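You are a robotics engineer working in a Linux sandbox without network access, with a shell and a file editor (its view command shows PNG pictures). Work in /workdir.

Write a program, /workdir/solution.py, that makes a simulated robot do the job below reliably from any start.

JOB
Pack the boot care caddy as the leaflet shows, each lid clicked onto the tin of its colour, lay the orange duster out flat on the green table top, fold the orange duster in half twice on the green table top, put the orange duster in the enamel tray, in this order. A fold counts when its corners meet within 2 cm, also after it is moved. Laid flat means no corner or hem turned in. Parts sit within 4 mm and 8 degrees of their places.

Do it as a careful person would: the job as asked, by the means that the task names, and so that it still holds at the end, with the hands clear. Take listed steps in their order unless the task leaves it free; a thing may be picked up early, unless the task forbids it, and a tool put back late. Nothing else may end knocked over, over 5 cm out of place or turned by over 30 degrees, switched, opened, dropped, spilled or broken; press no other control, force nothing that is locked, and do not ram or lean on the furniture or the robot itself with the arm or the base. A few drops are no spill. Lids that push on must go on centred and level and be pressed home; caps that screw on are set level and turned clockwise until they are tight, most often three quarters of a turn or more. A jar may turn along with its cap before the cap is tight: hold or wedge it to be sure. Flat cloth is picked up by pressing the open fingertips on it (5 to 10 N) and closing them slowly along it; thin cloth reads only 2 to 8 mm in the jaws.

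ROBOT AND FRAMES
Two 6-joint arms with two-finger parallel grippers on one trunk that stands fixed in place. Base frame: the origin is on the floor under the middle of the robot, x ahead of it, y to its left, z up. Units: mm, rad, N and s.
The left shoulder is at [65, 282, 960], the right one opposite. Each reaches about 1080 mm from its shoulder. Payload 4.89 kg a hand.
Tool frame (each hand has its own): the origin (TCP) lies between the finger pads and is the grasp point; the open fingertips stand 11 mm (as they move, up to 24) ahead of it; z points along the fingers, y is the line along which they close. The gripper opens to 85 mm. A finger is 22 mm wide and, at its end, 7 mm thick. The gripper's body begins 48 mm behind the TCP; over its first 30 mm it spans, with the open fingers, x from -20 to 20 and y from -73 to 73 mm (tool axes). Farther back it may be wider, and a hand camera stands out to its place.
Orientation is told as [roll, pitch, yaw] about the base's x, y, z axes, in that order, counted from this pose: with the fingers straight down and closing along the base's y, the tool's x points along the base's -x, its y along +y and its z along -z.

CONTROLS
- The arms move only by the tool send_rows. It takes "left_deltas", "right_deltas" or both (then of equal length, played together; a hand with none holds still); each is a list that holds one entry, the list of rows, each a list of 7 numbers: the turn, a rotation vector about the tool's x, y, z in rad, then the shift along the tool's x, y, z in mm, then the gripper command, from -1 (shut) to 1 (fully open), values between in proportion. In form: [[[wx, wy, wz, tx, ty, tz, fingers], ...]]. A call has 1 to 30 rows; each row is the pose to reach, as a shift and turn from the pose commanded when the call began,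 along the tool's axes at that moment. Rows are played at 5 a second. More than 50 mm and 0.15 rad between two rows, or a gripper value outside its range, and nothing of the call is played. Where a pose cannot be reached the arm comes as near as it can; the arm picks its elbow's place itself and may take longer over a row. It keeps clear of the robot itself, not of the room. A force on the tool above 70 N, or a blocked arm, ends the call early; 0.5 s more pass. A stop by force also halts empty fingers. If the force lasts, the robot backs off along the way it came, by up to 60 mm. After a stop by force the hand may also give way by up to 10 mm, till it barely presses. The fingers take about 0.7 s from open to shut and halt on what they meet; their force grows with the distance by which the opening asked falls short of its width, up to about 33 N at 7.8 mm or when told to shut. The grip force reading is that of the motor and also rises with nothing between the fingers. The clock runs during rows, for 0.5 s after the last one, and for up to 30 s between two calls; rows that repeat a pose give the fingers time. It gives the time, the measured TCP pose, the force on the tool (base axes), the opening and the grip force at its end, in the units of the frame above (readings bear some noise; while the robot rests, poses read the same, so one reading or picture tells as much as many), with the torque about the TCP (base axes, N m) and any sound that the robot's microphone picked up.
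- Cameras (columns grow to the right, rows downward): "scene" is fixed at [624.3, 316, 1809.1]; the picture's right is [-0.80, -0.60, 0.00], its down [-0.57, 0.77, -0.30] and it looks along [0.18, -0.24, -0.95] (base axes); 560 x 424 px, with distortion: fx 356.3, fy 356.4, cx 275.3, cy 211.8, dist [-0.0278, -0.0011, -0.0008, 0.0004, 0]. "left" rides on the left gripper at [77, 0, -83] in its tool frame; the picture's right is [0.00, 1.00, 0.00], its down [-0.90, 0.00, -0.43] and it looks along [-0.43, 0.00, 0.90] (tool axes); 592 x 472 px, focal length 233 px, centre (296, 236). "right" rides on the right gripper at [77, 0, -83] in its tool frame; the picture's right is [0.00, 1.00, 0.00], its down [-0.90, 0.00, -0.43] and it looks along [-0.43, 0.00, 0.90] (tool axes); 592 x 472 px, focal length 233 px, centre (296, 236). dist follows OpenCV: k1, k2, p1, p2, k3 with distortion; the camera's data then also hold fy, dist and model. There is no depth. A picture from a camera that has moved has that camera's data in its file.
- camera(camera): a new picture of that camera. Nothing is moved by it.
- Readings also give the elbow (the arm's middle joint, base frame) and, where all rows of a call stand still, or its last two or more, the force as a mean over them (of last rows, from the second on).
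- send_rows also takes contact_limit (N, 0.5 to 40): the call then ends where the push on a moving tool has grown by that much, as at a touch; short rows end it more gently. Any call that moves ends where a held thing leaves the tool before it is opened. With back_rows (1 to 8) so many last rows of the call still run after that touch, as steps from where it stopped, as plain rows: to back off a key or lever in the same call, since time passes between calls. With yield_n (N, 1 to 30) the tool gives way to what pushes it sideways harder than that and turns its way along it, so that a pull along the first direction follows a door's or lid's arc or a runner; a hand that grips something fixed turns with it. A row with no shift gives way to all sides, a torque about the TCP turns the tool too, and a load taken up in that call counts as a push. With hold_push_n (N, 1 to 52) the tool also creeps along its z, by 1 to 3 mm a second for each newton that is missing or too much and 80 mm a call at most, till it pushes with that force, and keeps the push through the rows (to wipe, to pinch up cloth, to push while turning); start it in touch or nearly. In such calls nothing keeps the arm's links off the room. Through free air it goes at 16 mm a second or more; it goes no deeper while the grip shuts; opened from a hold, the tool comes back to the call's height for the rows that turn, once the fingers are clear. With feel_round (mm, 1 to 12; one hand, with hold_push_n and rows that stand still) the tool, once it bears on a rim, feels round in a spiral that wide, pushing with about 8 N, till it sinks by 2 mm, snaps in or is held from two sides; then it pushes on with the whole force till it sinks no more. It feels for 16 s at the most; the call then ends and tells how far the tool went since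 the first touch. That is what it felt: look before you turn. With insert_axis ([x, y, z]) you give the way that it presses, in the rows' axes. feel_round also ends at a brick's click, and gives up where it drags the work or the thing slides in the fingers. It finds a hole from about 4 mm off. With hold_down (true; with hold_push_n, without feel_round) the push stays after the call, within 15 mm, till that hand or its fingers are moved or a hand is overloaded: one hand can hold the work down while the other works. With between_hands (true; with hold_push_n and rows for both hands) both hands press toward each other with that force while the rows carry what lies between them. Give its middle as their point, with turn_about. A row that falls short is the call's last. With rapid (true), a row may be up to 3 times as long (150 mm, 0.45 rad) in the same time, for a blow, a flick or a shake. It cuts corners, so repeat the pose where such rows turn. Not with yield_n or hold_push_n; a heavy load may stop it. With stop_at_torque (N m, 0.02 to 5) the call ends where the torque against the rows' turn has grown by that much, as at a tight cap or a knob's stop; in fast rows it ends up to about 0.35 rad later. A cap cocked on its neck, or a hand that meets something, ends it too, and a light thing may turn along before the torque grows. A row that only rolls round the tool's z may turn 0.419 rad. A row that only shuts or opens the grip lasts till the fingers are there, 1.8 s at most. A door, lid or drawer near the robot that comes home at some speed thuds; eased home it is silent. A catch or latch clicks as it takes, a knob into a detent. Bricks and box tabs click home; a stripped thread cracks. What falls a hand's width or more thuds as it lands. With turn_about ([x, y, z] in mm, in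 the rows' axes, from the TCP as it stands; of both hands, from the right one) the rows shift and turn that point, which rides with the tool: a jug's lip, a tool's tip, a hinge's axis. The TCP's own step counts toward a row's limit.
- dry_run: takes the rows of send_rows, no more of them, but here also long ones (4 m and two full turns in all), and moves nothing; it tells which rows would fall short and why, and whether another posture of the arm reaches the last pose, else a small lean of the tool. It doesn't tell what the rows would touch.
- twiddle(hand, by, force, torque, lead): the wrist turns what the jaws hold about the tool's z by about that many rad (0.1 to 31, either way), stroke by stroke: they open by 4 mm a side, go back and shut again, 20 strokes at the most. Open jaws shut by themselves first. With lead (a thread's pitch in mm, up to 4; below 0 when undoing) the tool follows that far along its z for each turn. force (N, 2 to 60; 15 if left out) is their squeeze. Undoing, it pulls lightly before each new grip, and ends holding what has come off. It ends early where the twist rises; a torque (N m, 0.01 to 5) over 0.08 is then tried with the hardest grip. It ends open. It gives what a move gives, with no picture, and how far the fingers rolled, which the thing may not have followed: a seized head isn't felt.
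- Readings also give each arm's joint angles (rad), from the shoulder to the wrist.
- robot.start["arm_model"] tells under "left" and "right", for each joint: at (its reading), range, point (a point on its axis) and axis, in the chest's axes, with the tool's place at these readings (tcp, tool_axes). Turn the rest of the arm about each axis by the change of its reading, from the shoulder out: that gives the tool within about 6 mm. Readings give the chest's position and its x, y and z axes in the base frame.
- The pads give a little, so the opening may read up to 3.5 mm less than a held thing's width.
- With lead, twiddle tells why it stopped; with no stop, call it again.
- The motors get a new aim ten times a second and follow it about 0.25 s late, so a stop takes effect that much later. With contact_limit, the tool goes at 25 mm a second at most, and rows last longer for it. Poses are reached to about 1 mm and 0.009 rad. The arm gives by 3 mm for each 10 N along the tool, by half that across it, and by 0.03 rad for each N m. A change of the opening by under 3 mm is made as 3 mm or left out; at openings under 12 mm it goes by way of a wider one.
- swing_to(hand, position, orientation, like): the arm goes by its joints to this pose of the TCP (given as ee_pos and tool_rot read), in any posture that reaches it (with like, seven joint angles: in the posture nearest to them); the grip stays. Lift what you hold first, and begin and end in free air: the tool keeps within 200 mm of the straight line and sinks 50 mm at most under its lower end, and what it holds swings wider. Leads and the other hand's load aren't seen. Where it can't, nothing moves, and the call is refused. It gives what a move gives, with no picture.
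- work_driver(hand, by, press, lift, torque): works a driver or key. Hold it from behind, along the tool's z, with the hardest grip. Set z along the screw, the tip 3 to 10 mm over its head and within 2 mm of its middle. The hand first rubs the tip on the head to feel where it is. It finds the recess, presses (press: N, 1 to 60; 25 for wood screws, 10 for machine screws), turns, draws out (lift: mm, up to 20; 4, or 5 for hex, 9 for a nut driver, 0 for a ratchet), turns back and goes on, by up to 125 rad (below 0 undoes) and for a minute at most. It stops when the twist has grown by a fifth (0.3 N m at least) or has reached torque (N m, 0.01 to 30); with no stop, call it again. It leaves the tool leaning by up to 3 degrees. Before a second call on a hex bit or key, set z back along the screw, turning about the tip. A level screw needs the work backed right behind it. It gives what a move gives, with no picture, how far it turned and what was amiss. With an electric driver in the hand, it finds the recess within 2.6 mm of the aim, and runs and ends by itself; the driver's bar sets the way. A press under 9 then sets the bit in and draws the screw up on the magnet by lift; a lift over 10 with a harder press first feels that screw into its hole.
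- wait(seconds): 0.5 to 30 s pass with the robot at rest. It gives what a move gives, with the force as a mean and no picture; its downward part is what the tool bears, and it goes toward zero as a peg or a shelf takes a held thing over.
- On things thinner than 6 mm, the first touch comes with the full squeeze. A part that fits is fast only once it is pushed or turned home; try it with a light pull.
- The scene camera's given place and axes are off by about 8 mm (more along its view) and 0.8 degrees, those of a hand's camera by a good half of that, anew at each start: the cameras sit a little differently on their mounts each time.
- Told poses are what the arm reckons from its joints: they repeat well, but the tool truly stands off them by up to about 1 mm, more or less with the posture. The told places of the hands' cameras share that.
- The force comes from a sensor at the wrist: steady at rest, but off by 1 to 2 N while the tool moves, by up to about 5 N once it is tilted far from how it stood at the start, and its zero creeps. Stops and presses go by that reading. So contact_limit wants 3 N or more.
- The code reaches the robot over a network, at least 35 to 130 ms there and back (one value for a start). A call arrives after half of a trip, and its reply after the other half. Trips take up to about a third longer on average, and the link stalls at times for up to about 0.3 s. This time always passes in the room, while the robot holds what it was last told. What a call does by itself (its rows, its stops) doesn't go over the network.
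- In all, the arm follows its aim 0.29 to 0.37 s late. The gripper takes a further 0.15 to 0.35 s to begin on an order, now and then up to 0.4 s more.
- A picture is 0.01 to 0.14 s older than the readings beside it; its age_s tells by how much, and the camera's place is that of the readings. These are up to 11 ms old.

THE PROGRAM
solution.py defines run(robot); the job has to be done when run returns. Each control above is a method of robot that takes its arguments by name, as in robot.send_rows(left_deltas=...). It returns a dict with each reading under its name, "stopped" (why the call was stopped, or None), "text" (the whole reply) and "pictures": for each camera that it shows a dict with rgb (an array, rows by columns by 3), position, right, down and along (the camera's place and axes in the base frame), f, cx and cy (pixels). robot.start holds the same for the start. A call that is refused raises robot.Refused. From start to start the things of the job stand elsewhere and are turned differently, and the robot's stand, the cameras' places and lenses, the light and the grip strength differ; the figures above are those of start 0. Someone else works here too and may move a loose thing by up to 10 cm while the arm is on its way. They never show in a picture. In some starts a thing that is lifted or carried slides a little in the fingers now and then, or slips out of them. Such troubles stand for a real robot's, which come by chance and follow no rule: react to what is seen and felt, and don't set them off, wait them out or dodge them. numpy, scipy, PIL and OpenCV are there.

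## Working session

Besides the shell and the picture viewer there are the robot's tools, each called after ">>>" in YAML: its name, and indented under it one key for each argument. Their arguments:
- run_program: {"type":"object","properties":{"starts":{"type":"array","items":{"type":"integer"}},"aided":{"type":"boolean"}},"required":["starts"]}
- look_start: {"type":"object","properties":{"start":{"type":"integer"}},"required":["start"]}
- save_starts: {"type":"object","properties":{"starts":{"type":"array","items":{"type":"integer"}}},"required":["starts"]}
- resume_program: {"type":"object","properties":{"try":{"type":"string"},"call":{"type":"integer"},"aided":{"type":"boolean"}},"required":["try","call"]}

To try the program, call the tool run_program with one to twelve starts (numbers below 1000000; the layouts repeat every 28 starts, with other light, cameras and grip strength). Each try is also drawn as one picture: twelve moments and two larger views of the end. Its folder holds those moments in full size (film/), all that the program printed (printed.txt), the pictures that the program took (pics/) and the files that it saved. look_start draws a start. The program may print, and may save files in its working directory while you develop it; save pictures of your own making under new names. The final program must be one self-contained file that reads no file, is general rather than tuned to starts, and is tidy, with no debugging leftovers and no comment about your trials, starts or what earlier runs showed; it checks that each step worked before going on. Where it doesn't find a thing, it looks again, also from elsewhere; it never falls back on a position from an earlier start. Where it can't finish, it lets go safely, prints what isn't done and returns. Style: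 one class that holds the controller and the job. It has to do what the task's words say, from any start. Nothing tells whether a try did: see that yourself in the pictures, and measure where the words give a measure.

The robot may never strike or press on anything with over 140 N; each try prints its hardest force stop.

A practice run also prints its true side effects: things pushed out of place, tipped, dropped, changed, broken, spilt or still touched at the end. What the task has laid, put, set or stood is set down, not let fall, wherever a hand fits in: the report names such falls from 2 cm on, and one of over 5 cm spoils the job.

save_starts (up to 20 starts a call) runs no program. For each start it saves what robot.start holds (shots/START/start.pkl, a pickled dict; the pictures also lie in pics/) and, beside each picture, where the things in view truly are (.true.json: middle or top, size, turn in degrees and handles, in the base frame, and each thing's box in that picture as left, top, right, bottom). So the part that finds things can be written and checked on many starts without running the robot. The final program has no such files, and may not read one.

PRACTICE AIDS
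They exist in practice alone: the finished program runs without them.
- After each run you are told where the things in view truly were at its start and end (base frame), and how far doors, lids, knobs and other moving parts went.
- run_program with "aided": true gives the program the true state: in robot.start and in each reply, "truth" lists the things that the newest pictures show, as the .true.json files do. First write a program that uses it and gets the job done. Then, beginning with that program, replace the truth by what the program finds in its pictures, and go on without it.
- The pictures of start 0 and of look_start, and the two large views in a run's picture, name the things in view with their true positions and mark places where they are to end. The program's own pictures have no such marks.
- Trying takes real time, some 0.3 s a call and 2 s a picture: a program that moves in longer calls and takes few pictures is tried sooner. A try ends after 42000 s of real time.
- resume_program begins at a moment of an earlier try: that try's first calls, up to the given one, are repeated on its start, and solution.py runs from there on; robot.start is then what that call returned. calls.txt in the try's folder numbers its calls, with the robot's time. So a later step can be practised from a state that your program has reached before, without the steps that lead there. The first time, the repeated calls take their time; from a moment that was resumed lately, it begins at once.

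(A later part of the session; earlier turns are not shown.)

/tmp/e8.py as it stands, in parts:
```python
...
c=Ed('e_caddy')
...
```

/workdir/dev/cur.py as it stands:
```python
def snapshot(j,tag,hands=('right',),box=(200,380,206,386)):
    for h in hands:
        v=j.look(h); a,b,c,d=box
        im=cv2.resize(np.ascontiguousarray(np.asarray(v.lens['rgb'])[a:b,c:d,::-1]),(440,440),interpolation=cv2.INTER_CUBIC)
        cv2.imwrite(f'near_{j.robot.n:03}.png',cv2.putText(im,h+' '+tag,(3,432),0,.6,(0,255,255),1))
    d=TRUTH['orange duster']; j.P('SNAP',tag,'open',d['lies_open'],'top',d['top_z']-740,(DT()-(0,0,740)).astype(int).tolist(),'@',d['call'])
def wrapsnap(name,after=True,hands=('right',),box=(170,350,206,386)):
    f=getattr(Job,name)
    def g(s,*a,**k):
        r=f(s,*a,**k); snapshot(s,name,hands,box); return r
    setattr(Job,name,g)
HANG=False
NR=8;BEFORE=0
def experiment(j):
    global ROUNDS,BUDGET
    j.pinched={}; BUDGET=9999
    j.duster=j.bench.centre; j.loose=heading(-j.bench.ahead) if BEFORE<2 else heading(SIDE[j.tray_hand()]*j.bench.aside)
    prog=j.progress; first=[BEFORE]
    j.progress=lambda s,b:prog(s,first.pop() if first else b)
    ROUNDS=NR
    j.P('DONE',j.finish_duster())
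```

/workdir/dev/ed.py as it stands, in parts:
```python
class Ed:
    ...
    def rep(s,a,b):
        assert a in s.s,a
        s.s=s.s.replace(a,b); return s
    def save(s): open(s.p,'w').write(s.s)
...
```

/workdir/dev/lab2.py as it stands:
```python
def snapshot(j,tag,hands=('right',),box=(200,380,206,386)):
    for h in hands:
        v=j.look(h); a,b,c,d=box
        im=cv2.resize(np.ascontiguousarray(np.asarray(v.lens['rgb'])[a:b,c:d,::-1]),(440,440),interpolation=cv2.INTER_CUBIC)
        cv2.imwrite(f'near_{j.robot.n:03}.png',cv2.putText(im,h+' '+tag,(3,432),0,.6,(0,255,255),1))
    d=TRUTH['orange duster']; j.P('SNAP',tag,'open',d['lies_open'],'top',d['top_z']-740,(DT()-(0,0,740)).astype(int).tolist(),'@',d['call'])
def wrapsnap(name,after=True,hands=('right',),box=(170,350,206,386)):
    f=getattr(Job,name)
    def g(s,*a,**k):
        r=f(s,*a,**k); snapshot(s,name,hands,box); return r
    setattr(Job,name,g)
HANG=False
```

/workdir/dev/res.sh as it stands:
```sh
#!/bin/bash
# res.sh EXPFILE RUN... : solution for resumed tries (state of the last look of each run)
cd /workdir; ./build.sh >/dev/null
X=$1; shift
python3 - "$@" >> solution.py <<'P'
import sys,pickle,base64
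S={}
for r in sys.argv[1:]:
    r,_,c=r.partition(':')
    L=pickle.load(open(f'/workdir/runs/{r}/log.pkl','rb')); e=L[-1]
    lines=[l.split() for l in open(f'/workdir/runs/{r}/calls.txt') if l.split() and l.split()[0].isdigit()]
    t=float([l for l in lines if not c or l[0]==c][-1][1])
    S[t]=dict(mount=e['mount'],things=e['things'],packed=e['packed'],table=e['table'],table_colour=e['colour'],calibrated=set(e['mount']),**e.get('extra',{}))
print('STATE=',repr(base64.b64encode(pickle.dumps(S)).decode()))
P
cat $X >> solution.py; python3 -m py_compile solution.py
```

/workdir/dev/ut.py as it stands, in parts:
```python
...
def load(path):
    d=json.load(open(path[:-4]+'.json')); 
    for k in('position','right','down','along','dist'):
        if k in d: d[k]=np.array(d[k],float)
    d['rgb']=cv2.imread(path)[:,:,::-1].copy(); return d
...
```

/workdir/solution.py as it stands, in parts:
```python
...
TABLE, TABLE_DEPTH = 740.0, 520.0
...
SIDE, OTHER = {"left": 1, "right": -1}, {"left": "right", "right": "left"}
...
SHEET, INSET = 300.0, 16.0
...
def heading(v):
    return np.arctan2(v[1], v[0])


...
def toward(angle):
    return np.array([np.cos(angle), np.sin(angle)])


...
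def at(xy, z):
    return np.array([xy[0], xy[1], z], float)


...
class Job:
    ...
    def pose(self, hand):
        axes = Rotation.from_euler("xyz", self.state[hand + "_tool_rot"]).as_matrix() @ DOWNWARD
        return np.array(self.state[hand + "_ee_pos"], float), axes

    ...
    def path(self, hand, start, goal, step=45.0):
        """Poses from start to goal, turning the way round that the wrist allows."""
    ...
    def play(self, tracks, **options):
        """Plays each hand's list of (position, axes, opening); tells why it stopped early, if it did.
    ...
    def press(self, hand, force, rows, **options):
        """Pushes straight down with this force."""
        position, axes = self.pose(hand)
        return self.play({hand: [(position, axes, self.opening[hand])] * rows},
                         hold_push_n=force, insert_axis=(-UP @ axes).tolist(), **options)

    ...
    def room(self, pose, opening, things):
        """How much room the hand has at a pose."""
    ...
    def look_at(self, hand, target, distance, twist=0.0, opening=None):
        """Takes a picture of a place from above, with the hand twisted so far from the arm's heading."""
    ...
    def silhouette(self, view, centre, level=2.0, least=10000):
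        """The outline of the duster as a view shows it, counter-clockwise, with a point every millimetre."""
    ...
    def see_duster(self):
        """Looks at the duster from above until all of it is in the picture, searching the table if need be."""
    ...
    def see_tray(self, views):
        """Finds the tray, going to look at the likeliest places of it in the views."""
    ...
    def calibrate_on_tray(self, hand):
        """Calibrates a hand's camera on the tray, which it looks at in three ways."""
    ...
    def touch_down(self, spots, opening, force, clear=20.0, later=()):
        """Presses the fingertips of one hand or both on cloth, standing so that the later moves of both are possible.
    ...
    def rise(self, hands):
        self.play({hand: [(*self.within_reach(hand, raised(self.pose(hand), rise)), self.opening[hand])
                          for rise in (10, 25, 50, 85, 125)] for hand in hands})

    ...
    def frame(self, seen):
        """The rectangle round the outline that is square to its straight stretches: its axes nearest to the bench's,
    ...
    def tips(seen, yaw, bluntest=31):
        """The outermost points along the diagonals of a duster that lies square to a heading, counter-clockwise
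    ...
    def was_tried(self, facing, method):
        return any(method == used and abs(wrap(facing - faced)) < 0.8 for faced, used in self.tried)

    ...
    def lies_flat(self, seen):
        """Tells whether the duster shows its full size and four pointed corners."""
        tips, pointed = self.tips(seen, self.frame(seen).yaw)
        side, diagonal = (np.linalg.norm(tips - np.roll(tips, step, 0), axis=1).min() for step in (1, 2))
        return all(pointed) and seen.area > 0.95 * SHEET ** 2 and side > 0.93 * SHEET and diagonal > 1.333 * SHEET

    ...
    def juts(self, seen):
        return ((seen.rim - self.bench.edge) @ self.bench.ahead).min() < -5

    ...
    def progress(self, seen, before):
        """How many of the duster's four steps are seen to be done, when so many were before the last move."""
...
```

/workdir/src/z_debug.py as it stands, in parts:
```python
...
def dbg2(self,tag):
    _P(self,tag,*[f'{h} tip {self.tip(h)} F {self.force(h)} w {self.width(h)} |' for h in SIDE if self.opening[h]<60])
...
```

```bash
cd /workdir; sed -n '1636,1760p;1807,1847p;2146,2160p' solution.py; sed -n '/def look_at/,/^    def /p;/def silhouette/,/^    def /p;/def play/,/^    def /p' solution.py; cat dev/x.sh dev/x29.tmpl; cat dev/stroke.inc | head -30
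```

```text
    # ---------------------------------------------------------------- handling cloth

    def tip(self, hand):
        """Where a hand's fingertips are when they are shut."""
        position, axes = self.pose(hand)
        return position + fingertip(0) * axes[:, 2]

    def leaned(self, hand, tip, axes):
        """The tool's pose with its shut fingertips at a place, leaning outward or inward as far as the arm needs."""
        outward = np.cross(unit((tip - self.shoulder(hand)) * (1, 1, 0)), UP)
        pose = tip - fingertip(0) * axes[:, 2], axes
        reach = self.posture(hand, pose)[0]
        lean, wanted = 0.0, np.clip(reach, 178, 806)
        for change in 0.6 / 2 ** np.arange(9) if reach != wanted else ():
            lean += change if reach > wanted else -change
            tool = turn(lean * outward) @ axes
            pose = tip - fingertip(0) * tool[:, 2], tool
            reach = self.posture(hand, pose)[0]
        return pose

    def sweep(self, *stations, step=35.0, opening=None, settle=0, **options):
        """Leads the fingertips of one hand or both through stations: {hand: (place, yaw, lean)}."""
        now = {}
        for hand in stations[0]:
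            lean, yaw = split(self.pose(hand)[1])
            place, goal = stations[0][hand][:2]
            likely = self.posture(hand, self.pose(hand))[2] - self.posture(hand, (place, tool_axes(goal)))[2]
            now[hand] = self.tip(hand), goal - likely - wrap(goal - yaw - likely), lean
        dense = {hand: [] for hand in now}
        for start, goal in zip((now,) + stations, stations):
            for hand, share in itertools.product(now, np.linspace(0, 1, 240)):
                tip, yaw, lean = (a + share * (b - a) for a, b in zip(start[hand], goal[hand]))
                dense[hand].append(self.leaned(hand, tip, turn(lean) @ tool_axes(yaw)))
        effort = np.max([[max(np.linalg.norm(b[0] - a[0]) / step, np.linalg.norm(b[1] - a[1]) / 0.17)
                          for a, b in zip(poses, poses[1:])] for poses in dense.values()], 0).cumsum()
        picks = 1 + np.searchsorted(effort, np.linspace(0, effort[-1], int(effort[-1]) + 2)[1:] - 1e-9)
        picks = np.concatenate([picks, np.full(settle, picks[-1])])
        return self.play({hand: [(*poses[pick], self.opening[hand] if opening is None else float(opening))
                                 for pick in picks] for hand, poses in dense.items()}, **options)

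    def stances(self, hand, place, inward, swing, opening):
        """The ways in which a hand can stand with its fingers in a row along a direction and turn by swing
        afterwards."""
        ways = []
        for flip, pitch in itertools.product((-1, 1), np.radians(np.arange(-40, 41, 5))):
            yaw = heading(inward) + flip * np.pi / 2
            axes = tool_axes(yaw, pitch)
            tip = at(place + 7 * np.clip(6 * pitch, -1, 1) * toward(yaw), TABLE + 11 * abs(np.sin(pitch)))
            pose = tip - fingertip(0) * axes[:, 2], axes
            rolls = [self.posture(hand, (pose[0], tool_axes(yaw + share * swing)))[2] for share in (0, 0.5, 1)]
            room = self.room(pose, opening, self.things)
            turnable = max(np.abs(rolls)) < 2.6 and np.ptp(rolls) < abs(swing) + 0.1
            if self.reaches(hand, pose, 6) and turnable and room > 0:
                cost = 40 * abs(pitch) + max(np.abs(rolls)) + 2 * max(8 - room, 0)
                ways.append(SimpleNamespace(cost=cost, tip=tip, pose=pose, yaw=yaw, flip=flip, pitch=pitch))
        return sorted(ways, key=lambda way: way.cost)

    def touch_down(self, spots, opening, force, clear=20.0, later=()):
        """Presses the fingertips of one hand or both on cloth, standing so that the later moves of both are possible.
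        A spot is the place between the fingers, the direction of their row, and how far the hand is to turn afterwards.
        Gives the stances taken."""
        best = None
        for ways in itertools.product(*(self.stances(hand, *spot, opening) for hand, spot in spots.items())):
            cost = sum(way.cost for way in ways)
            if best is None or cost < best[0]:
                stages = [{hand: compose(move, way.pose) for hand, way in zip(spots, ways)}
                          for move in ((np.zeros(3), np.eye(3)), *later)]
                gap = min(map(self.gap, stages))
                reach = max(self.posture(*item)[0] for poses in stages for item in poses.items())
                cost += 0.4 * max(45 - gap, 0) + 2 * max(reach - 803, 0)
                if gap > 20 and (best is None or cost < best[0]):
                    best = cost, dict(zip(spots, ways))
        if best is None:
            raise RuntimeError("the hands cannot get at the duster")

        def above(height):
            return {hand: (way.tip + height * UP, way.yaw, split(way.pose[1])[0]) for hand, way in best[1].items()}

        for hand in sorted(spots, key=lambda hand: np.linalg.norm(self.tip(hand)[:2] - spots[hand][0])):
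            self.sweep({hand: above(135)[hand]}, step=45, opening=opening)
        self.sweep(above(clear), settle=1)
        self.sweep(above(2), contact_limit=6)
        self.play({hand: [(*self.pose(hand), opening)] * 4 for hand in spots}, hold_push_n=min(force, 6))
        return best[1]

    def rise(self, hands):
        self.play({hand: [(*self.within_reach(hand, raised(self.pose(hand), rise)), self.opening[hand])
                          for rise in (10, 25, 50, 85, 125)] for hand in hands})

    def pinch(self, hand, place, inward, opening, drift, swing=0.0, twist=0.0, force=6.0, clear=20.0):
        """Pinches cloth with the fingers' row twisted so far from a direction. While they close, the hand drifts by
        a share of their way: at a half, the inner finger stays where it is. If it catches nothing, it rises
        again."""
        way = self.touch_down({hand: (place, toward(heading(inward) + twist), swing)}, opening, force, clear)[hand]
        drift = drift * at(inward, 0)
        if self.gap({hand: (way.pose[0] + opening * drift, way.pose[1])}) < 16:
            drift = np.zeros(3)
        for _ in range(6):
            opening, (position, axes) = min(opening, self.width(hand)), self.pose(hand)
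            widths = [*np.arange(opening, 2.5, -4.0)[1:], 0, 0, 0]
            if not self.play({hand: [(position + (opening - width) * drift, axes, width) for width in widths]},
                             hold_push_n=force):
                break
        self.pinched[hand] = way.flip * np.pi / 2 + twist
        if not 1.4 < self.width(hand) < 25:
            self.play({hand: [(*raised(self.pose(hand), 8), 0.0)]})
            self.let_go([hand])
        return hand in self.pinched

    def check_grip(self):
        if any(self.width(hand) < 0.7 for hand in self.pinched):
            raise RuntimeError("the duster is not in the fingers")

    def inward(self, hand):
        """The heading from a pinching hand into the cloth."""
        return split(self.pose(hand)[1])[1] - self.pinched[hand]

    def let_go(self, hands):
        self.play({hand: [(*self.pose(hand), opening) for opening in (15.0, 30.0, 40.0, 40.0, 40.0)] for hand in hands})
        for hand in hands:
            del self.pinched[hand]
        self.rise(hands)

    def carry(self, *stations, **options):
    def lay(self, origin, direction, course, slack=0.0):
        """Leads the hanging duster along a course of distances from an origin and heights over the table."""
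        span = self.span() - slack * unit(self.span())
        self.carry(*[{hand: (at(origin + along * direction + SIDE[hand] * span / 2, TABLE + height), self.inward(hand))
                      for hand in self.pinched} for along, height in course], step=25, settle=1)

    def glide(self, places, pivot, course, force=5.0, apart=0.0):
        """Slides and turns the duster under the shut fingertips of both hands, which press on these places and
        draw apart by so much. The course lists where the pivot goes and how far the duster has turned by then."""
        across = heading(places["left"] - places["right"])
        moves = [(at(goal, 0) - spin(swing) @ at(pivot, 0), spin(swing))
                 for goal, swing in [(pivot, 0.0)] + course[-2:]]
        spots = {}
        for hand, place in places.items():
            outward = max((place + ((shift - self.shoulder(hand)) @ axes)[:2] for shift, axes in moves),
                          key=np.linalg.norm)
            bearing = heading(outward) if np.linalg.norm(outward) > 900 else across
            spots[hand] = place, toward(bearing + np.pi / 2), course[-1][1]
        self.touch_down(spots, 0.0, force, later=moves[1:])
        steps = [(pivot, 0.0)]
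        for goal, swing in course + course[-1:]:
            start, turned = steps[-1]
            count = int(max(np.linalg.norm(goal - start) / 15, abs(swing - turned) / 0.1, apart / 10)) + 1
            steps += [(start + share * (goal - start), turned + share * (swing - turned))
                      for share in np.arange(1, count + 1) / count]
        tracks = {}
        for hand, side in SIDE.items():
            position, axes = self.pose(hand)
            pivots = pivot - side * apart / 2 * np.outer(ramp(np.arange(1, len(steps)), 0, 0.75 * len(steps)),
                                                         toward(across))
            tracks[hand] = [(at(place, 0) + spin(swing) @ (position - at(origin, 0)), spin(swing) @ axes, 0.0)
                            for (place, swing), origin in zip(steps[1:], pivots)]
        try:
            self.play(tracks, hold_push_n=force)
            self.duster = course[-1][0]
        finally:
            self.rise(places)

    # ---------------------------------------------------------------- opening the duster out

    def handholds(self, hand, seen, attempt):
    def tauten(self, seen):
        """Draws the pleats out of the shortest hem of a duster whose corners all lie open; tells whether it did."""
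        tips, pointed = self.tips(seen, self.frame(seen).yaw)
        ends = min(zip(tips, np.roll(tips, 1, 0)), key=lambda ends: np.linalg.norm(ends[0] - ends[1]))
        spots = sorted((end + 50 * unit(seen.centre - end) for end in ends), key=heading)
        places, middle = dict(zip(("right", "left"), spots)), np.mean(spots, 0)
        facing = heading(middle - seen.centre)
        if (not all(pointed) or seen.area < 0.93 * SHEET ** 2 or self.was_tried(facing, self.tauten)
                or min((spots - self.bench.edge) @ self.bench.ahead) < 20):
            return False
        self.tried.append((facing, self.tauten))
        self.glide(places, middle, [(middle, 0.0)], 4.0, self.slack(seen, places) + 3)
        self.duster = seen.centre
        return True

    def play(self, tracks, **options):
        """Plays each hand's list of (position, axes, opening); tells why it stopped early, if it did.
        It goes on where only cloth that was not meant to be held has left the fingers."""
        count = max(map(len, tracks.values()))
        tracks = self.subdivide({hand: track + track[-1:] * (count - len(track)) for hand, track in tracks.items()})
        if not self.passable(tracks):
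            if options or any(hand in self.pinched for hand in tracks):
                raise RuntimeError("the arms would meet")
            return any([self.play({hand: self.dodge(hand, track)}) for hand, track in tracks.items()])
        origins, count = {hand: self.pose(hand) for hand in SIDE}, max(map(len, tracks.values()))
        for first in range(0, count, 30):
            deltas = {}
            for hand, track in tracks.items():
                rows, (origin, frame) = track[first:first + 30], origins[hand]
                deltas[hand + "_deltas"] = [[[*Rotation.from_matrix(frame.T @ axes).as_rotvec().tolist(),
                                              *((position - origin) @ frame).tolist(), 2 * opening / 85 - 1]
                                             for position, axes, opening in rows]]
                origins[hand], self.opening[hand] = rows[-1][:2], rows[-1][2]
            self.state.update(self.robot.send_rows(**deltas, **options))
            self.heard += [line for line in self.state["text"].splitlines() if line.startswith("heard")]
            brushed = re.search(r"row (\d+).*left the tool", self.state["text"])
            if brushed and self.bench and not self.pinched and first + int(brushed[1]) < count:
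                return self.play({hand: track[first + int(brushed[1]):] for hand, track in tracks.items()}, **options)
            if self.state["stopped"]:
                break
        return self.state["stopped"]

    def route(self, hand, goals, step=45.0):
    def look_at(self, hand, target, distance, twist=0.0, opening=None):
        """Takes a picture of a place from above, with the hand twisted so far from the arm's heading."""
        bearing = self.posture(hand, (target, tool_axes(0)))[1]
        outward = spin(bearing)[:, 1]
        for lean in np.radians(np.arange(0, 60, 4)):
            axes = turn(-lean * outward) @ tool_axes(bearing + twist)
            pose = target - axes @ (distance * np.array([-0.17, 0, 0.985]) + LENS), axes
            pose = raised(pose, max(TABLE + 135 - pose[0][2], 0))
            if self.reaches(hand, pose, 5):
                break
        while self.table and self.room(pose, 85, {}) < 25:
            pose = pose[0] - 10 * self.table.axes[:, 1], pose[1]
        self.travel(hand, pose, TABLE + 135, opening=opening, settle=2)
        return self.look(hand)

    def bare_table(self, views, places):
    def silhouette(self, view, centre, level=2.0, least=10000):
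        """The outline of the duster as a view shows it, counter-clockwise, with a point every millimetre."""
        places = self.grid(centre, 340, 1)
        orange, shown = self.orange(view, places, level)
        local = (places @ self.table.axes[:2, :2])
        orange *= np.all((local > self.table.low - 25) & (local < self.table.high), -1)
        contours, _ = cv2.findContours(orange, cv2.RETR_EXTERNAL, cv2.CHAIN_APPROX_NONE)
        contour = max(contours, key=cv2.contourArea, default=None)
        if contour is None or cv2.contourArea(contour) < least:
            return None
        contour = contour[:, 0, ::-1]
        cut = ndimage.binary_dilation(np.pad(~shown[1:-1, 1:-1], 1, constant_values=True), iterations=3)
        rim = ndimage.gaussian_filter1d(places[0, 0] + contour, 1.5, axis=0, mode="wrap")
        area = cv2.contourArea(rim.astype(np.float32), oriented=True)
        rim = np.concatenate([rim, rim[:1]])[::int(np.sign(area))]
        walked = np.concatenate([[0], np.cumsum(np.linalg.norm(np.diff(rim, axis=0), axis=1))])
        rim = np.stack([np.interp(np.arange(int(walked[-1])), walked, rim[:, k]) for k in (0, 1)], 1)
        moments = cv2.moments(rim.astype(np.float32))
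        return SimpleNamespace(rim=rim, area=abs(area), cut=cut[tuple(contour.T)].sum() > 8, view=view,
                               centre=np.array([moments["m10"], moments["m01"]]) / moments["m00"])

    def spot_duster(self, views):
#!/bin/bash
# x.sh TEMPLATE RUN:call 'python assignments'
cd /workdir; (cat dev/lab2.py; echo "$3"; cat dev/$1.tmpl) > dev/cur.py; dev/res.sh dev/cur.py $2
def experiment(j):
    global ROUNDS,BUDGET
    j.pinched={}; BUDGET=9999
    j.duster=j.bench.centre; j.loose=heading(-j.bench.ahead) if BEFORE<2 else heading(SIDE[j.tray_hand()]*j.bench.aside)
    prog=j.progress; first=[BEFORE]
    j.progress=lambda s,b:prog(s,first.pop() if first else b)
    ROUNDS=NR
    j.P('DONE',j.finish_duster())
def stroke(j,pin,start,end,force=3.0,opening=0.0,across=False,pitch=0.0):
    pin,start,end=(np.array(p,float) for p in (pin,start,end))
    u=unit(end-start); hand='left' if u@j.bench.aside>0 else 'right'; other=OTHER[hand]
    away=unit(-u-0.8*SIDE[hand]*j.bench.aside)
    sp=(heading(-away),0.45*np.cross(at(-away,0),UP))
    ss=(heading(-u)+(SIDE[hand]*np.pi/2*(1 if across else 0)),pitch*np.cross(at(-u,0),UP))
    if abs(j.posture(hand,(at(start,TABLE),tool_axes(ss[0])))[2])>2.5: ss=(ss[0]+np.pi,ss[1])
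    j.P('stroke',hand,pin,start,end,'gap',j.gap({other:j.leaned(other,at(pin,TABLE),turn(sp[1])@tool_axes(sp[0])),hand:j.leaned(hand,at(start,TABLE),turn(ss[1])@tool_axes(ss[0]))}))
    j.park(hand)
    j.sweep({other:(at(pin,TABLE+120),*sp)},{other:(at(pin,TABLE+25),*sp)},step=45,opening=0,settle=1)
    j.sweep({other:(at(pin,TABLE+3),*sp)},contact_limit=5)
    j.press(other,15,4,hold_down=True)
    j.sweep({hand:(at(start,TABLE+120),*ss)},{hand:(at(start,TABLE+20),*ss)},step=45,opening=opening,settle=1)
    j.sweep({hand:(at(start,TABLE+2),*ss)},contact_limit=4)
    j.press(hand,force,3); j.dbg2('down')
    n=int(np.linalg.norm(end-start)/12)+1; p,a=j.pose(hand)
    j.play({hand:[(p+at(end-start,0)*min(k/n,1),a,opening) for k in range(1,n+2)]},hold_push_n=force,insert_axis=(-UP@a).tolist())
    j.dbg2('stroked')
    j.rise([hand]); j.rise([other]); j.park(hand)
```

```bash
cd /workdir && ls src; cat src/z_*.py | cut -c1-260; cat dev/xlib.py | cut -c1-220; python3 - <<'E'
import pickle,numpy as np
A=pickle.load(open('/tmp/F.pkl','rb'))
R=[(a[0],a[1],a[2],r) for a in A for r in a[3]]
for x in sorted(R,key=lambda x:-x[3][3])[:26]: print(x[0],x[1],x[2],x[3].round().astype(int))
print('by silhouette')
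for x in sorted(R,key=lambda x:-x[3][4])[:14]: print(x[0],x[1],x[2],x[3].round().astype(int))
E
```

```text
a_head.py
b_motion.py
c_vision.py
d_survey.py
e_caddy.py
e_fallen.py
f_cloth.py
y_run.py
z_debug.py


import time, pickle, traceback
np.set_printoptions(precision=1, suppress=True, linewidth=200)
NAMES={'boot care caddy':'wooden caddy','black polish tin':'black tin','red polish tin':'red tin','green polish tin':'green tin','black tin lid':'black lid','red tin lid':'red lid','green tin lid':'green lid','black shoe brush':'black brush','yellow shoe brush
TRUTH={}; LOG=[]; T0=time.time()
def dprint(*a,**k):
    with open('dbg.txt','a') as f: print(*a,file=f)
class Spy:
    def __init__(s,r):
        s.r=r; s.start=r.start; s.Refused=r.Refused; s.n=0; s.take(r.start)
    def take(s,o):
        t=o.get('truth') or []
        for x in (t if isinstance(t,list) else t['things']): TRUTH[NAMES.get(x['name'],x['name'])]=dict(x,call=s.n)
        s.t=o.get('time_s',getattr(s,'t',0))
    def __getattr__(s,k):
        def f(**kw):
            s.n+=1; o=getattr(s.r,k)(**kw); s.take(o)
            extra=[l for l in o['text'].split('\n') if l and 'joints allow' not in l and 'force on the tool changed' not in l and not l.startswith(('left_','right_','chest','time_s','truth')) ] if k!='camera' else []
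            if extra: dprint(f'   [{s.n} t={s.t}]',' | '.join(extra)[:330],flush=True)
            return o
        return f
def _P(self,*a): dprint(f'{self.robot.n:3} t={self.robot.t:.0f} r={time.time()-T0:.0f}',*a,flush=True)
def _err(name,pose):
    t=TRUTH.get(name)
    if not t: return ''
    c=pose[0]+pose[1][:,2]*SIZE[shape_of(name)][2]/2
    y=np.degrees(wrap(2*(heading(pose[1][:,0])-np.radians(t['yaw'])))/2) if shape_of(name) in('caddy','brush') else 0
    return f"err {c-t['centre']} yaw {y:.1f} tilt {np.degrees(np.arccos(min(pose[1][2,2],1))):.1f}/{t['tilt']} @{t['call']}"
def dbg(self,tag,name,*a):
    h=self.packer; _P(self,tag,name,*a,'F',self.force(h),'w',self.width(h))
def dbg_hand(self,name,view,firm,fit,exp):
    R=self.pose(self.packer)[1]
    _P(self,' inhand',name,*[f and f'e {f.error:.2f} s {f.support:.2f} d {(f.pose[0]-exp[0])@R} {np.degrees(Rotation.from_matrix(f.pose[1]@exp[1].T).as_rotvec()@R[:,1]):.1f} |' for f in(firm,fit)],'exp',_err(name,exp))
def dbg_sits(self,name,view,f,others):
    s=self.seat(name)
    _P(self,' SITS',name,f and f'e {f.error:.2f} s {f.support:.2f} shown {f.shown:.2f} col {self.colour_match(view,name,f.pose,others):.2f} d {f.pose[0]-s[0]}',_err(name,s))
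def dbg_caddy(self,view,fit):
    _P(self,' caddy',fit and (f'sup {fit.support:.2f} shown {fit.shown:.2f}',_err(CADDY,fit.pose)))
def dbg_plan(self,name,p):
    _P(self,'TOOK',name,p and f'pitch {np.degrees(np.arcsin(p.hold[1][0,2])):.0f} hold {p.hold[0]} room {p.take.room:.1f} {p.put.room:.1f} roll {np.degrees(p.put.roll):.1f} w {self.width(self.packer)}',name in self.things and _err(name,self.things[name]))
def dbg_stray(self,name,pose):
    t=TRUTH.get(name)
    if t: _P(self,'STRAY',name,0,1,'tilt',t['tilt'],'z',t['centre'][2]-740-SIZE[shape_of(name)][2]/2,'in caddy',(t['centre']-self.things[CADDY][0])@self.things[CADDY][1])
    _P(self,'LOCATE',f"{max([f[0] for f in self.found],default=0):.2f}",pose and t and f"d{np.linalg.norm(pose[0]+pose[1][:,2]*SIZE[shape_of(name)][2]/2-t['centre']):.0f}",pose and f"t{np.degrees(np.arccos(min(pose[1][2,2],1))):.0f}")
Job.dbg_stray=dbg_stray
def dbg_survey(self):
    _P(self,'mount',{h:m*[1,1,1,1e3,1e3,1e3] for h,m in self.mount.items()},self.table and (self.table.axes[:,1]*100,self.table.low,self.table.high))
    for n in [CADDY,*SEATS]: dprint('    ',n,_err(n,self.things[n]) if n in self.things else 'MISSING')
for f in (dbg_sits,dbg,dbg_hand,dbg_caddy,dbg_plan,dbg_survey): setattr(Job,f.__name__,f)
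Job.P=_P
_look=Job.look
def look(self,c):
    v=_look(self,c)
    for e in LOG: e['extra'].pop('ground',None)
    LOG.append(dict(call=self.robot.n,camera=c,hands=v.hands,mount=dict(self.mount),things=dict(self.things),packed=list(self.packed),table=self.table,truth={k:x for k,x in TRUTH.items()},colour=dict(self.table_colour),extra=dict(bench=self.bench,duster=self.d
    pickle.dump(LOG,open('log.pkl','wb')); return v
Job.look=look
import base64
def DT():
    d=TRUTH.get('orange duster',{}); return np.array(d.get('own_corners',np.zeros((4,3))),float)
def dbg2(self,tag):
    _P(self,tag,*[f'{h} tip {self.tip(h)} F {self.force(h)} w {self.width(h)} |' for h in SIDE if self.opening[h]<60])
def dbg_cloth(self,seen,droop=None):
    d=TRUTH.get('orange duster',{})
    _P(self,'CLOTH',seen and f'area {seen.area:.0f} centre {seen.centre} cut {seen.cut}','open',d.get('lies_open'),'top',d.get('top_z'),DT().astype(int).tolist(),'@',d.get('call'))
    if seen is None: return
    c=np.round(seen.centre); c[0]-=40*(droop is not None); pl=self.grid(c,220,1)
    im=np.ascontiguousarray(self.plan_view(seen.view,pl,TABLE+2,np.asarray(seen.view.lens['rgb']))[0][::-1,::-1,::-1])
    px=lambda p:(int(220-(p[1]-c[1])),int(220-(p[0]-c[0])))
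    for q in seen.rim[::4]: cv2.circle(im,px(q),0,(255,255,0),-1)
    for k,q in enumerate(DT()): cv2.circle(im,px(q),3,(255,0,0),1); cv2.putText(im,f'{k}:{q[2]-740:.0f}',px(q+(0,-5,0)),0,.4,(255,0,0),1)
    cv2.putText(im,f"{self.robot.n} c{c.astype(int)} A{seen.area/900:.0f} open {d.get('lies_open')} top {d.get('top_z',0)-740:.0f}",(3,432),0,.45,(0,0,0),1)
    self.last=(im,px,f'cloth_{self.robot.n:03}.png'); cv2.imwrite(self.last[2],im)
def dbg_raw(self,*hands):
    if not RAW: return
    for h in hands:
        v=self.look(h); im=np.ascontiguousarray(np.asarray(v.lens['rgb'])[:,:,::-1]).copy()
        for k,q in enumerate(DT()): cv2.circle(im,tuple(self.project(v,q).round().astype(int).tolist()),3,(255,0,0),1)
        im=cv2.resize(im[110:470,116:476],(440,440),interpolation=cv2.INTER_CUBIC)[::-1,::-1].copy()
        cv2.imwrite(f'near_{self.robot.n:03}.png',cv2.putText(im,h,(3,432),0,.6,(0,255,255),1))
    self.dbg_cloth(None)
RAW=False; Job.dbg_raw=dbg_raw
def dbg_tray(self,f):
    t=TRUTH.get('enamel tray',{}); _P(self,'TRAY',f and f'{f.error:.2f} {f.support:.2f} {f.shown:.2f} {f.pose[0]} {np.degrees(heading(f.pose[1][:,0])):.0f}',t.get('centre'),t.get('yaw'))
BUDGET=2000
def dbg_round(self,done):
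    c=DT(); D=np.linalg.norm(c[:,None]-c,axis=-1); d=TRUTH.get('orange duster',{})
    _P(self,'ROUND done',done,'open',d.get('lies_open'),'top',d.get('top_z',740)-740,'pairs',np.sort(D[np.triu_indices(4,1)]).round())
    if done<4 and self.robot.t>BUDGET+400*(done>0): raise SystemError('budget')
Job.dbg_round=dbg_round
def dbg_hang(self):
    if HANG: self.look('scene'); self.dbg2('hang'); self.dbg_cloth(None)
HANG=False
def dbg_peek(self,hands,tag):
    if not PEEK: return
    for h in hands:
        v=self.look(h); c=self.project(v,self.tip(h)).round().astype(int); half=130
        im=np.ascontiguousarray(np.asarray(v.lens['rgb'])[max(c[1]-half,0):c[1]+half,max(c[0]-half,0):c[0]+half,::-1])
        im=cv2.resize(im,(440,440),interpolation=cv2.INTER_CUBIC)[::-1,::-1].copy()
        cv2.imwrite(f'near_{self.robot.n:03}.png',cv2.putText(im,h+' '+tag,(3,432),0,.6,(0,255,255),1))
    self.dbg_cloth(None)
PEEK=False; Job.dbg_peek=dbg_peek
Job.dbg_tray=dbg_tray; Job.dbg_hang=dbg_hang
def dbg_spots(self,spots,best):
    _P(self,'stance',best and {h:(round(np.degrees(wrap(w.yaw))),round(np.degrees(w.pitch))) for h,w in best[1].items()},best and round(best[0]))
    if not hasattr(self,"last"): return
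    im,px,name=self.last
    for h,(p,u,*_) in spots.items():
        cv2.arrowedLine(im,px(p-23*u),px(p+23*u),(0,0,255) if h=='right' else (0,160,0),2)
    cv2.imwrite(name,im)
Job.dbg_spots=dbg_spots
Job.dbg2=dbg2; Job.dbg_cloth=dbg_cloth
def run(robot):
    try:
        j=Job(Spy(robot))
        if robot.start['time_s']>1:
            states=pickle.loads(base64.b64decode(STATE))
            e=states[min(states,key=lambda t:abs(t-robot.start['time_s']))] if len(states)>1 else list(states.values())[0]
            for k,v in e.items(): setattr(j,k,v)
            if j.bench: j.bench.askew=wrap(heading(j.bench.edge)-heading(j.bench.ahead))
            for h in SIDE: j.opening[h]=0. if j.width(h)<12 else j.width(h)
            experiment(j)
        elif 'fresh' in globals(): fresh(j)
        else: j.run()
    except Exception: print(traceback.format_exc()[-60:]); dprint(traceback.format_exc())
import time, pickle, os, json
import numpy as np, cv2
from scipy.spatial.transform import Rotation as Rot, Slerp
R0=np.diag([-1.,1.,-1.])
def rpy2R(r): return Rot.from_euler('xyz',r).as_matrix()@R0
def R2rpy(R): return Rot.from_matrix(R@R0).as_euler('xyz')
def Rz(a): return Rot.from_rotvec([0,0,a]).as_matrix()
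def toolR(yaw,tilt=0.):
    # tilt>0: fingers lean toward the heading (away from camera side)
    return Rz(yaw)@Rot.from_rotvec([0,-tilt,0]).as_matrix()@R0
class X:
    def __init__(s,robot):
        s.r=robot; s.last=dict(robot.start); s.cmd={}; s.g={}; s.n=0
        for h in('left','right'):
            s.sync(h); s.g[h]=1. if s.last[h+'_width']>80 else (-1. if s.last[h+'_width']<60 else 0.)
    def pose(s,h): return np.array(s.last[h+'_ee_pos'],float),rpy2R(s.last[h+'_tool_rot'])
    def sync(s,h): s.cmd[h]=s.pose(h)
    def up(s,o):
        s.last.update(o); return o
    def truth(s):
        return {t['name']:t for t in s.last['truth']} if isinstance(s.last['truth'],list) else {t['name']:t for t in s.last['truth']['things']}
    def rows(s,seqs,**kw):
        n=max(len(v) for v in seqs.values())
        for a in range(0,n,30):
            args={}
            for h,seq in seqs.items():
                seq=seq+[seq[-1]]*(n-len(seq))
                p0,Q0=s.cmd[h]
                args[h+'_deltas']=[[[*map(float,Rot.from_matrix(Q0.T@R).as_rotvec()),*map(float,Q0.T@(p-p0)),float(g)] for p,R,g in seq[a:a+30]]]
                s.cmd[h]=seq[a:a+30][-1][:2]; s.g[h]=seq[a:a+30][-1][2]
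            t=time.time()
            o=s.up(s.r.send_rows(**args,**kw))
            if o['stopped'] or kw.get('hold_push_n'):
                print('STOP',o['stopped'])
                for h in seqs: s.sync(h)
                if o['stopped']: break
        return o
    def line(s,h,p=None,R=None,g=None,step=40,rstep=.13,frm=None):
        p0,Q0=frm or s.cmd[h]
        p=p0 if p is None else np.array(p,float); R=Q0 if R is None else R
        g=s.g[h] if g is None else g
        w=Rot.from_matrix(Q0.T@R).as_rotvec()
        n=int(max(1,np.ceil(np.linalg.norm(p-p0)/step),np.ceil(np.linalg.norm(w)/rstep)))
        return [(p0+(p-p0)*k/n,Q0@Rot.from_rotvec(w*k/n).as_matrix(),g) for k in range(1,n+1)]
    def go(s,h,p=None,R=None,g=None,step=40,hold=1,**kw):
        seq=s.line(h,p,R,g,step); seq+=[seq[-1]]*hold
        o=s.rows({h:seq},**kw); s.show(h); return o
    def show(s,h,tag=''):
        o=s.last
        print(tag,h,'t',o['time_s'],o[h+'_ee_pos'],o[h+'_tool_rot'],'err',np.round(s.pose(h)[0]-s.cmd[h][0],1),'F',o[h+'_contact_force'],'w',o[h+'_width'],'gf',o[h+'_grasp_force'],'q',o[h+'_joint angles'],flush=True)
    def pic(s,c):
        o=s.r.camera(camera=c)
        if 'truth' in o: s.last['truth']=o['truth']
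        return o['pictures'][c]
095_start423 353 1 [17 11 21 26 13]
100_start435 308 1 [13  9  1 23  7]
094_start405 558 1 [29 25 14 22 14]
095_start421 229 1 [11  7 24 21  8]
095_start436 735 1 [19 13 18 21 11]
095_start436 723 0 [20 10 18 20 11]
087_start383 314 1 [13  8 14 19 11]
100_start441 508 1 [30 23  1 15 14]
087_start364 259 1 [14  9  3 13 13]
094_start400 293 1 [14  9  9 13 10]
100_start443 304 1 [12  9  5 13 10]
100_start446 287 1 [12  7  1 12 12]
094_start416 283 1 [20 15  1 12 12]
094_start419 320 1 [14 10  4 12 11]
095_start420 419 1 [14  9  1 12 12]
100_start445 717 1 [23 17  1 11 10]
095_start419 304 1 [18 12  1 11 11]
100_start435 308 1 [14  9 12 11  5]
087_start390 496 1 [14 10 15 11  7]
087_start390 486 0 [14  9 14 11  5]
087_start393 312 1 [13  9  5 10 10]
087_start380 263 1 [16 12  1 10 12]
100_start435 308 1 [13 10  9 10  7]
094_start408 392 1 [15 10  1 10 10]
095_start436 723 0 [17 13  1 10  9]
100_start443 304 1 [14 10 12 10  7]
by silhouette
100_start441 508 1 [30 23  1 15 14]
094_start405 558 1 [29 25 14 22 14]
087_start364 259 1 [14  9  3 13 13]
087_start374 285 1 [18 13  1  8 13]
095_start423 353 1 [17 11 21 26 13]
095_start420 419 1 [14  9  1 12 12]
100_start446 287 1 [12  7  1 12 12]
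094_start416 283 1 [20 15  1 12 12]
087_start380 263 1 [16 12  1 10 12]
087_start390 486 0 [20 15 -3  5 12]
095_start436 735 1 [19 13 18 21 11]
095_start436 723 0 [20 10 18 20 11]
100_start446 325 1 [15 11  2 10 11]
100_start446 287 1 [16 10  2  9 11]
```

```bash
cd /workdir && cp -r src src_ctx18 && cat dev/res.sh dev/ed.py; sed -n '/def prepare(/,/^    def /p;/def aim(/,/^    def /p;/def room(/,/^    def /p;/def press(/,/^    def /p;/def choose_bench/,/^    def prepare_b/p' solution.py; grep -n "ROUNDS\|self.tried" solution.py; sed -n '/def finish_duster/,$p' src/f_cloth.py; python3 - <<'E'
import pickle,numpy as np
A=pickle.load(open('/tmp/F.pkl','rb'))
for a in A:
    if a[3][:,0].max()>19.5: print(a[0],a[1],a[3][:,0].round())
E
```

```text
#!/bin/bash
# res.sh EXPFILE RUN... : solution for resumed tries (state of the last look of each run)
cd /workdir; ./build.sh >/dev/null
X=$1; shift
python3 - "$@" >> solution.py <<'P'
import sys,pickle,base64
S={}
for r in sys.argv[1:]:
    r,_,c=r.partition(':')
    L=pickle.load(open(f'/workdir/runs/{r}/log.pkl','rb')); e=L[-1]
    lines=[l.split() for l in open(f'/workdir/runs/{r}/calls.txt') if l.split() and l.split()[0].isdigit()]
    t=float([l for l in lines if not c or l[0]==c][-1][1])
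    S[t]=dict(mount=e['mount'],things=e['things'],packed=e['packed'],table=e['table'],table_colour=e['colour'],calibrated=set(e['mount']),**e.get('extra',{}))
print('STATE=',repr(base64.b64encode(pickle.dumps(S)).decode()))
P
cat $X >> solution.py; python3 -m py_compile solution.py
class Ed:
    def __init__(s,name): s.p=f'/workdir/src/{name}.py'; s.s=open(s.p).read()
    def swap(s,name,new):
        """replace method `name` (up to the next method / decorator / section)"""
        import re
        i=s.s.index('\n    def '+name+'(')+1
        m=re.compile(r'\n(    def |    @|    # -----)').search(s.s,i+10)
        k=m.start()+1 if m else len(s.s)
        s.s=s.s[:i]+(new.strip('\n')+'\n\n' if new.strip() else '')+s.s[k:]; return s
    def rep(s,a,b):
        assert a in s.s,a
        s.s=s.s.replace(a,b); return s
    def save(s): open(s.p,'w').write(s.s)
    def loose(s,a,b):
        """replace ignoring whitespace differences"""
        import re
        p=r'\s+'.join(map(re.escape,a.split())); m=re.findall(p,s.s); assert len(m)==1,(len(m),a)
        s.s=re.sub(p,lambda m:b,s.s); return s
    def press(self, hand, force, rows, **options):
        """Pushes straight down with this force."""
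        position, axes = self.pose(hand)
        return self.play({hand: [(position, axes, self.opening[hand])] * rows},
                         hold_push_n=force, insert_axis=(-UP @ axes).tolist(), **options)

    def park(self, hand):
    def room(self, pose, opening, things):
        """How much room the hand has at a pose."""
        hulls = hand_hulls(opening)
        local = np.concatenate([((hull[:, None] + hull) / 2)[np.triu_indices(len(hull))] for hull in hulls] + [[LENS]])
        near = {name: place for name, place in things.items()
                if np.linalg.norm(place[0][:2] - pose[0][:2]) < 130 + SIZE[shape_of(name)][0]}
        gaps = self.clearance(pose[0] + local @ pose[1].T, near)
        return min(gaps[:-1].min(), gaps[-1] - 30)

    # ---------------------------------------------------------------- pictures

    def prepare(self, camera, picture):
    def prepare(self, camera, picture):
        """Turns a picture into a view, with its colours measured against the green of the table."""
        rgb = cv2.GaussianBlur(np.asarray(picture["rgb"], np.float32), (0, 0), 0.7) + 8
        sample = rgb[::3, ::3].reshape(-1, 3)
        red, blue = (np.log(sample[:, k] / sample[:, 1]) for k in (0, 2))
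        green = (red + blue < -0.2) & (red < -0.06) & (blue < 0.03) & (sample[:, 1] > 50)
        if green.sum() > 300:
            self.table_colour[camera] = np.median(sample[green], 0)
        image = (rgb / self.table_colour.get(camera, (120, 150, 125))).astype(np.float32)
        log = np.log(image)
        view = SimpleNamespace(
            camera=camera, image=image, lens=picture,
            tone=np.dstack([log[..., 0] - log[..., 1], log[..., 2] - log[..., 1], log[..., 1]]),
            slopes=[cv2.Sobel(image, cv2.CV_32F, 1 - k, k, scale=1 / 8) for k in (0, 1)],
            hands={hand: (*self.pose(hand), self.width(hand)) for hand in SIDE})
        self.aim(view)
        return view

    def camera_pose(self, view, mount):
    def aim(self, view):
        """Places a view's camera by what is known of its mount, and masks its own gripper."""
        view.eye, view.axes = self.camera_pose(view, self.mount.get(view.camera, np.zeros(6)))
        hidden = np.zeros(view.image.shape[:2], np.uint8)
        if view.camera in SIDE:
            position, axes, width = view.hands[view.camera]
            for hull in hand_hulls(width):
                pixels = self.project(view, position + hull @ axes.T)
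                cv2.fillConvexPoly(hidden, cv2.convexHull(pixels.round().astype(np.int32)), 1)
            margin = 9 if view.camera in self.calibrated else 25
            hidden = cv2.dilate(hidden, cv2.getStructuringElement(cv2.MORPH_ELLIPSE, (margin, margin)))
        hidden[:2] = hidden[-2:] = hidden[:, :2] = hidden[:, -2:] = 1
        view.free = 1 - hidden.astype(np.float32)

    def project(self, view, points, camera=None):
    def choose_bench(self):
        """Chooses the place on the table where the duster is to be laid out; tells how much room it leaves."""
        back, half = self.table.axes[:, 1], SHEET / 2
        middle = 0.6 * self.things[CADDY][0] + 0.4 * self.things[TRAY][0]
        middle += back * (self.table.low[1] + 190 - middle @ back)
        views = [self.look_at(self.packer, middle, 420, twist, opening=85) for twist in (-0.9, 0.9)]
        self.map_ground(views)
        self.find_edge(views)
        ahead, aside = self.table.axes[:2, 1], -self.table.axes[:2, 0]
        edges = self.table.low[1] * ahead + np.arange(-900, 900, 4)[:, None] * aside
        room = self.leeway(edges[:, None] + patch((35, SHEET + 7), (-half, half)) @ (ahead, aside))[0]
        cost = 0.5 * np.maximum(30 - room, 0) + 3 * np.maximum(10 - room, 0)
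        for (hand, side), along in itertools.product(SIDE.items(), (0, 270)):
            far = np.linalg.norm(edges + along * ahead + side * 120 * aside - self.shoulder(hand)[:2], axis=-1)
            cost += np.maximum(abs(far - 620) - 180, 0) ** 2 / 1200
        edge, room = edges[cost.argmin()], room[cost.argmin()]
        centre = edge + (half + np.clip(room + 4, 1, 7)) * ahead
        self.bench = SimpleNamespace(edge=edge, centre=centre, ahead=ahead, aside=aside,
                                     facing=snap(heading(centre), heading(ahead)),
                                     askew=wrap(heading(edge) - heading(ahead)))
        return room

    def prepare_bench(self):
33:ROUNDS = 70
248:        self.largest, self.tried = 0.0, []
2063:        self.tried = [(facing + swing, method) for facing, method in self.tried]
2100:        return any(method == used and abs(wrap(facing - faced)) < 0.8 for faced, used in self.tried)
2110:            turns = sum(method == self.turn_over for _, method in self.tried)
2120:            self.largest, self.tried = seen.area, self.tried[-1:]
2125:        self.tried = [way for way in self.tried if method == self.wipe or way[1] == method] + [(hem.facing, method)]
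2156:        self.tried.append((facing, self.tauten))
2167:        frame, heaped = self.frame(seen), seen.area < (0.38 if len(self.tried) < 2 else 0.56) * SHEET ** 2
2173:            self.largest, self.tried = 0.0, []
2423:        for _ in range(ROUNDS):
    def finish_duster(self):
        """Takes the duster through its four steps, each time by what is seen; gives how many are done.
        Where a step keeps failing, it begins anew."""
        steps, done = (self.flatten, self.fold_first, self.fold_second, self.stow), 0
        for _ in range(ROUNDS):
            try:
                self.put_down()
                if self.bench is None:
                    self.prepare_bench()
                seen, done = self.see_duster(), done if self.misses < 3 else 0
                if done and self.juts(seen) and self.slide(seen, self.frame(seen).depth, -18):
                    seen = self.see_duster()
                done = self.progress(seen, done)
                self.dbg_round(done)  #DBG
                if done == len(steps):
                    break
                steps[done](seen)
                self.misses = 0
            except (RuntimeError, self.robot.Refused) as trouble:
                self.P('TROUBLE', trouble, 0, [f.name for f in traceback.extract_tb(trouble.__traceback__)])  #DBG
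                self.misses += 1
                if self.misses > (8 if self.duster is not None else 1):
                    print("Giving up:", trouble)
                    break
        return done

087_start390 486 [14. 14. 14. 20.]
094_start405 558 [16. 15. 29. 15.]
094_start416 283 [14. 15. 20. 16.]
095_start419 304 [20. 15. 18. 16.]
095_start436 723 [15. 17. 11. 20.]
100_start441 508 [18. 16. 13. 30.]
100_start444 313 [21. 12. 17. 15.]
100_start444 323 [25. 12. 15. 15.]
100_start445 717 [16. 12. 15. 23.]
```

```bash
cd /workdir && python3 - <<'E'
import sys; sys.path.insert(0,'dev')
from ed import Ed
Ed('f_cloth').rep('''    def square_up(self, seen):
''','''    def curled_corners(self, seen):
        """The headings of the open duster's corners that are blunt, raised or drawn in. As a raised corner seems
        to lie farther out than it does, the duster is looked at from a second side."""
        target, yaw = at(seen.centre, TABLE), self.frame(seen).yaw
        again = self.silhouette(self.look_at(seen.view.camera, target, 370, 1.3, 85), target)
        if not again or again.cut:
            return []
        (tips, pointed), (shifted, _) = self.tips(seen, yaw, 24), self.tips(again, yaw)
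        slopes, others = ((view.eye[:2] - tips) / (view.eye[2] - TABLE) for view in (seen.view, again.view))
        shifts, parallax = shifted - again.centre - tips + seen.centre, slopes - others
        heights = (shifts * parallax).sum(1) / (parallax ** 2).sum(1)
        spokes = tips + heights[:, None] * slopes - seen.centre
        self.P('CURLS', pointed, heights, 212 - np.linalg.norm(spokes, axis=1), 'true', [(c[2] - 742, round(212 - np.linalg.norm(c[:2] - TRUTH['orange duster']['centre'][:2]))) for s in spokes for c in [DT()[np.argmax(DT()[:, :2] @ s)]]])  #DBG
        return [heading(spoke) for spoke, height, sharp in zip(spokes, heights, pointed)
                if not sharp or height > 14 or np.linalg.norm(spoke) < 0.655 * SHEET]

    def iron(self, seen):
        """Strokes a curled corner outward while the other hand holds the duster down; tells whether it did."""
        facing = next((facing for facing in self.curled_corners(seen) if not self.was_tried(facing, self.iron)), None)
        if facing is None:
            return False
        self.tried.append((facing, self.iron))
        outward = toward(facing)
        start, anchor = seen.centre + 150 * outward, seen.centre - 90 * outward
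        hand = "left" if heading(start) > heading(anchor) else "right"
        self.P('IRON', hand, start, anchor)  #DBG
        self.touch_down({hand: (start, outward, 0.0), OTHER[hand]: (anchor, outward, 0.0)}, 0.0, 3.0)
        position, axes = self.pose(hand)
        stroke = [(position + at(along * outward, 0), axes) for along in (8, 16, 24, 32, 40, 48, 56, 56, 56)
                  if (start + along * outward - self.bench.edge) @ self.bench.ahead > 5]
        stroke = [(position, axes)] + [pose for pose in stroke if self.room(pose, 0.0, self.things) > 0]
        try:
            self.press(OTHER[hand], 14, 4, hold_down=True)
            self.dbg2('down')  #DBG
            self.play({hand: [(*pose, 0.0) for pose in stroke]}, hold_push_n=3)
            self.dbg2('stroked')  #DBG
        finally:
            self.rise(SIDE)
        return True

    def square_up(self, seen):
''').rep('''                done = self.progress(seen, done)
''','''                if not done and self.lies_flat(seen) and not self.juts(seen) and self.iron(seen):
                    continue
                done = self.progress(seen, done)
''').save()
E
cat > dev/x38.tmpl <<'E'
def experiment(j):
    j.pinched={}; j.tried=[]
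    if FOREIGN:
        j.mount={}; j.calibrated=set(); j.table_colour={}; j.dazzled=set()
        j.see_tray([]); j.calibrate_on_tray('left')
    j.duster=j.bench.centre
    for _ in range(4):
        seen=j.see_duster(); j.P('flat',j.lies_flat(seen),j.juts(seen))
        if not j.iron(seen): break
E
ls -d runs/09[45]* runs/100*; grep -n "dazzled" solution.py | head -4; sed -n '/def see_tray/,+6p' solution.py; dev/x.sh x38 100_start464 'FOREIGN=True'
```

```text
runs/094_start400
runs/094_start401
runs/094_start403
runs/094_start405
runs/094_start407
runs/094_start408
runs/094_start410
runs/094_start412
runs/094_start414
runs/094_start416
runs/094_start418
runs/094_start419
runs/095_start329
runs/095_start418
runs/095_start419
runs/095_start420
runs/095_start421
runs/095_start422
runs/095_start423
runs/095_start424
runs/095_start425
runs/095_start426
runs/095_start427
runs/095_start436
runs/100_start435
runs/100_start439
runs/100_start441
runs/100_start443
runs/100_start444
runs/100_start445
runs/100_start446
runs/100_start464
241:        self.dazzled = {camera for camera, picture in self.state["pictures"].items()
723:        """The hand to look with: this one, unless its camera is dazzled."""
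724:        return OTHER[hand] if hand in self.dazzled else hand
1629:        for hand in SIDE.keys() - self.calibrated - self.dazzled:
    def see_tray(self, views):
        """Finds the tray, going to look at the likeliest places of it in the views."""
        guesses = [guess for view in views for guess in self.guess_blocks(view, TRAY, (700, 0), 700)
                   if self.on_table(guess[1], -60)]
        places = [self.things[TRAY][0]] if TRAY in self.things else []
        places += [guess[1] for guess in sorted(guesses, key=lambda guess: -guess[0])[:3]]
        for place in places + self.table_spots()[::2]:
```

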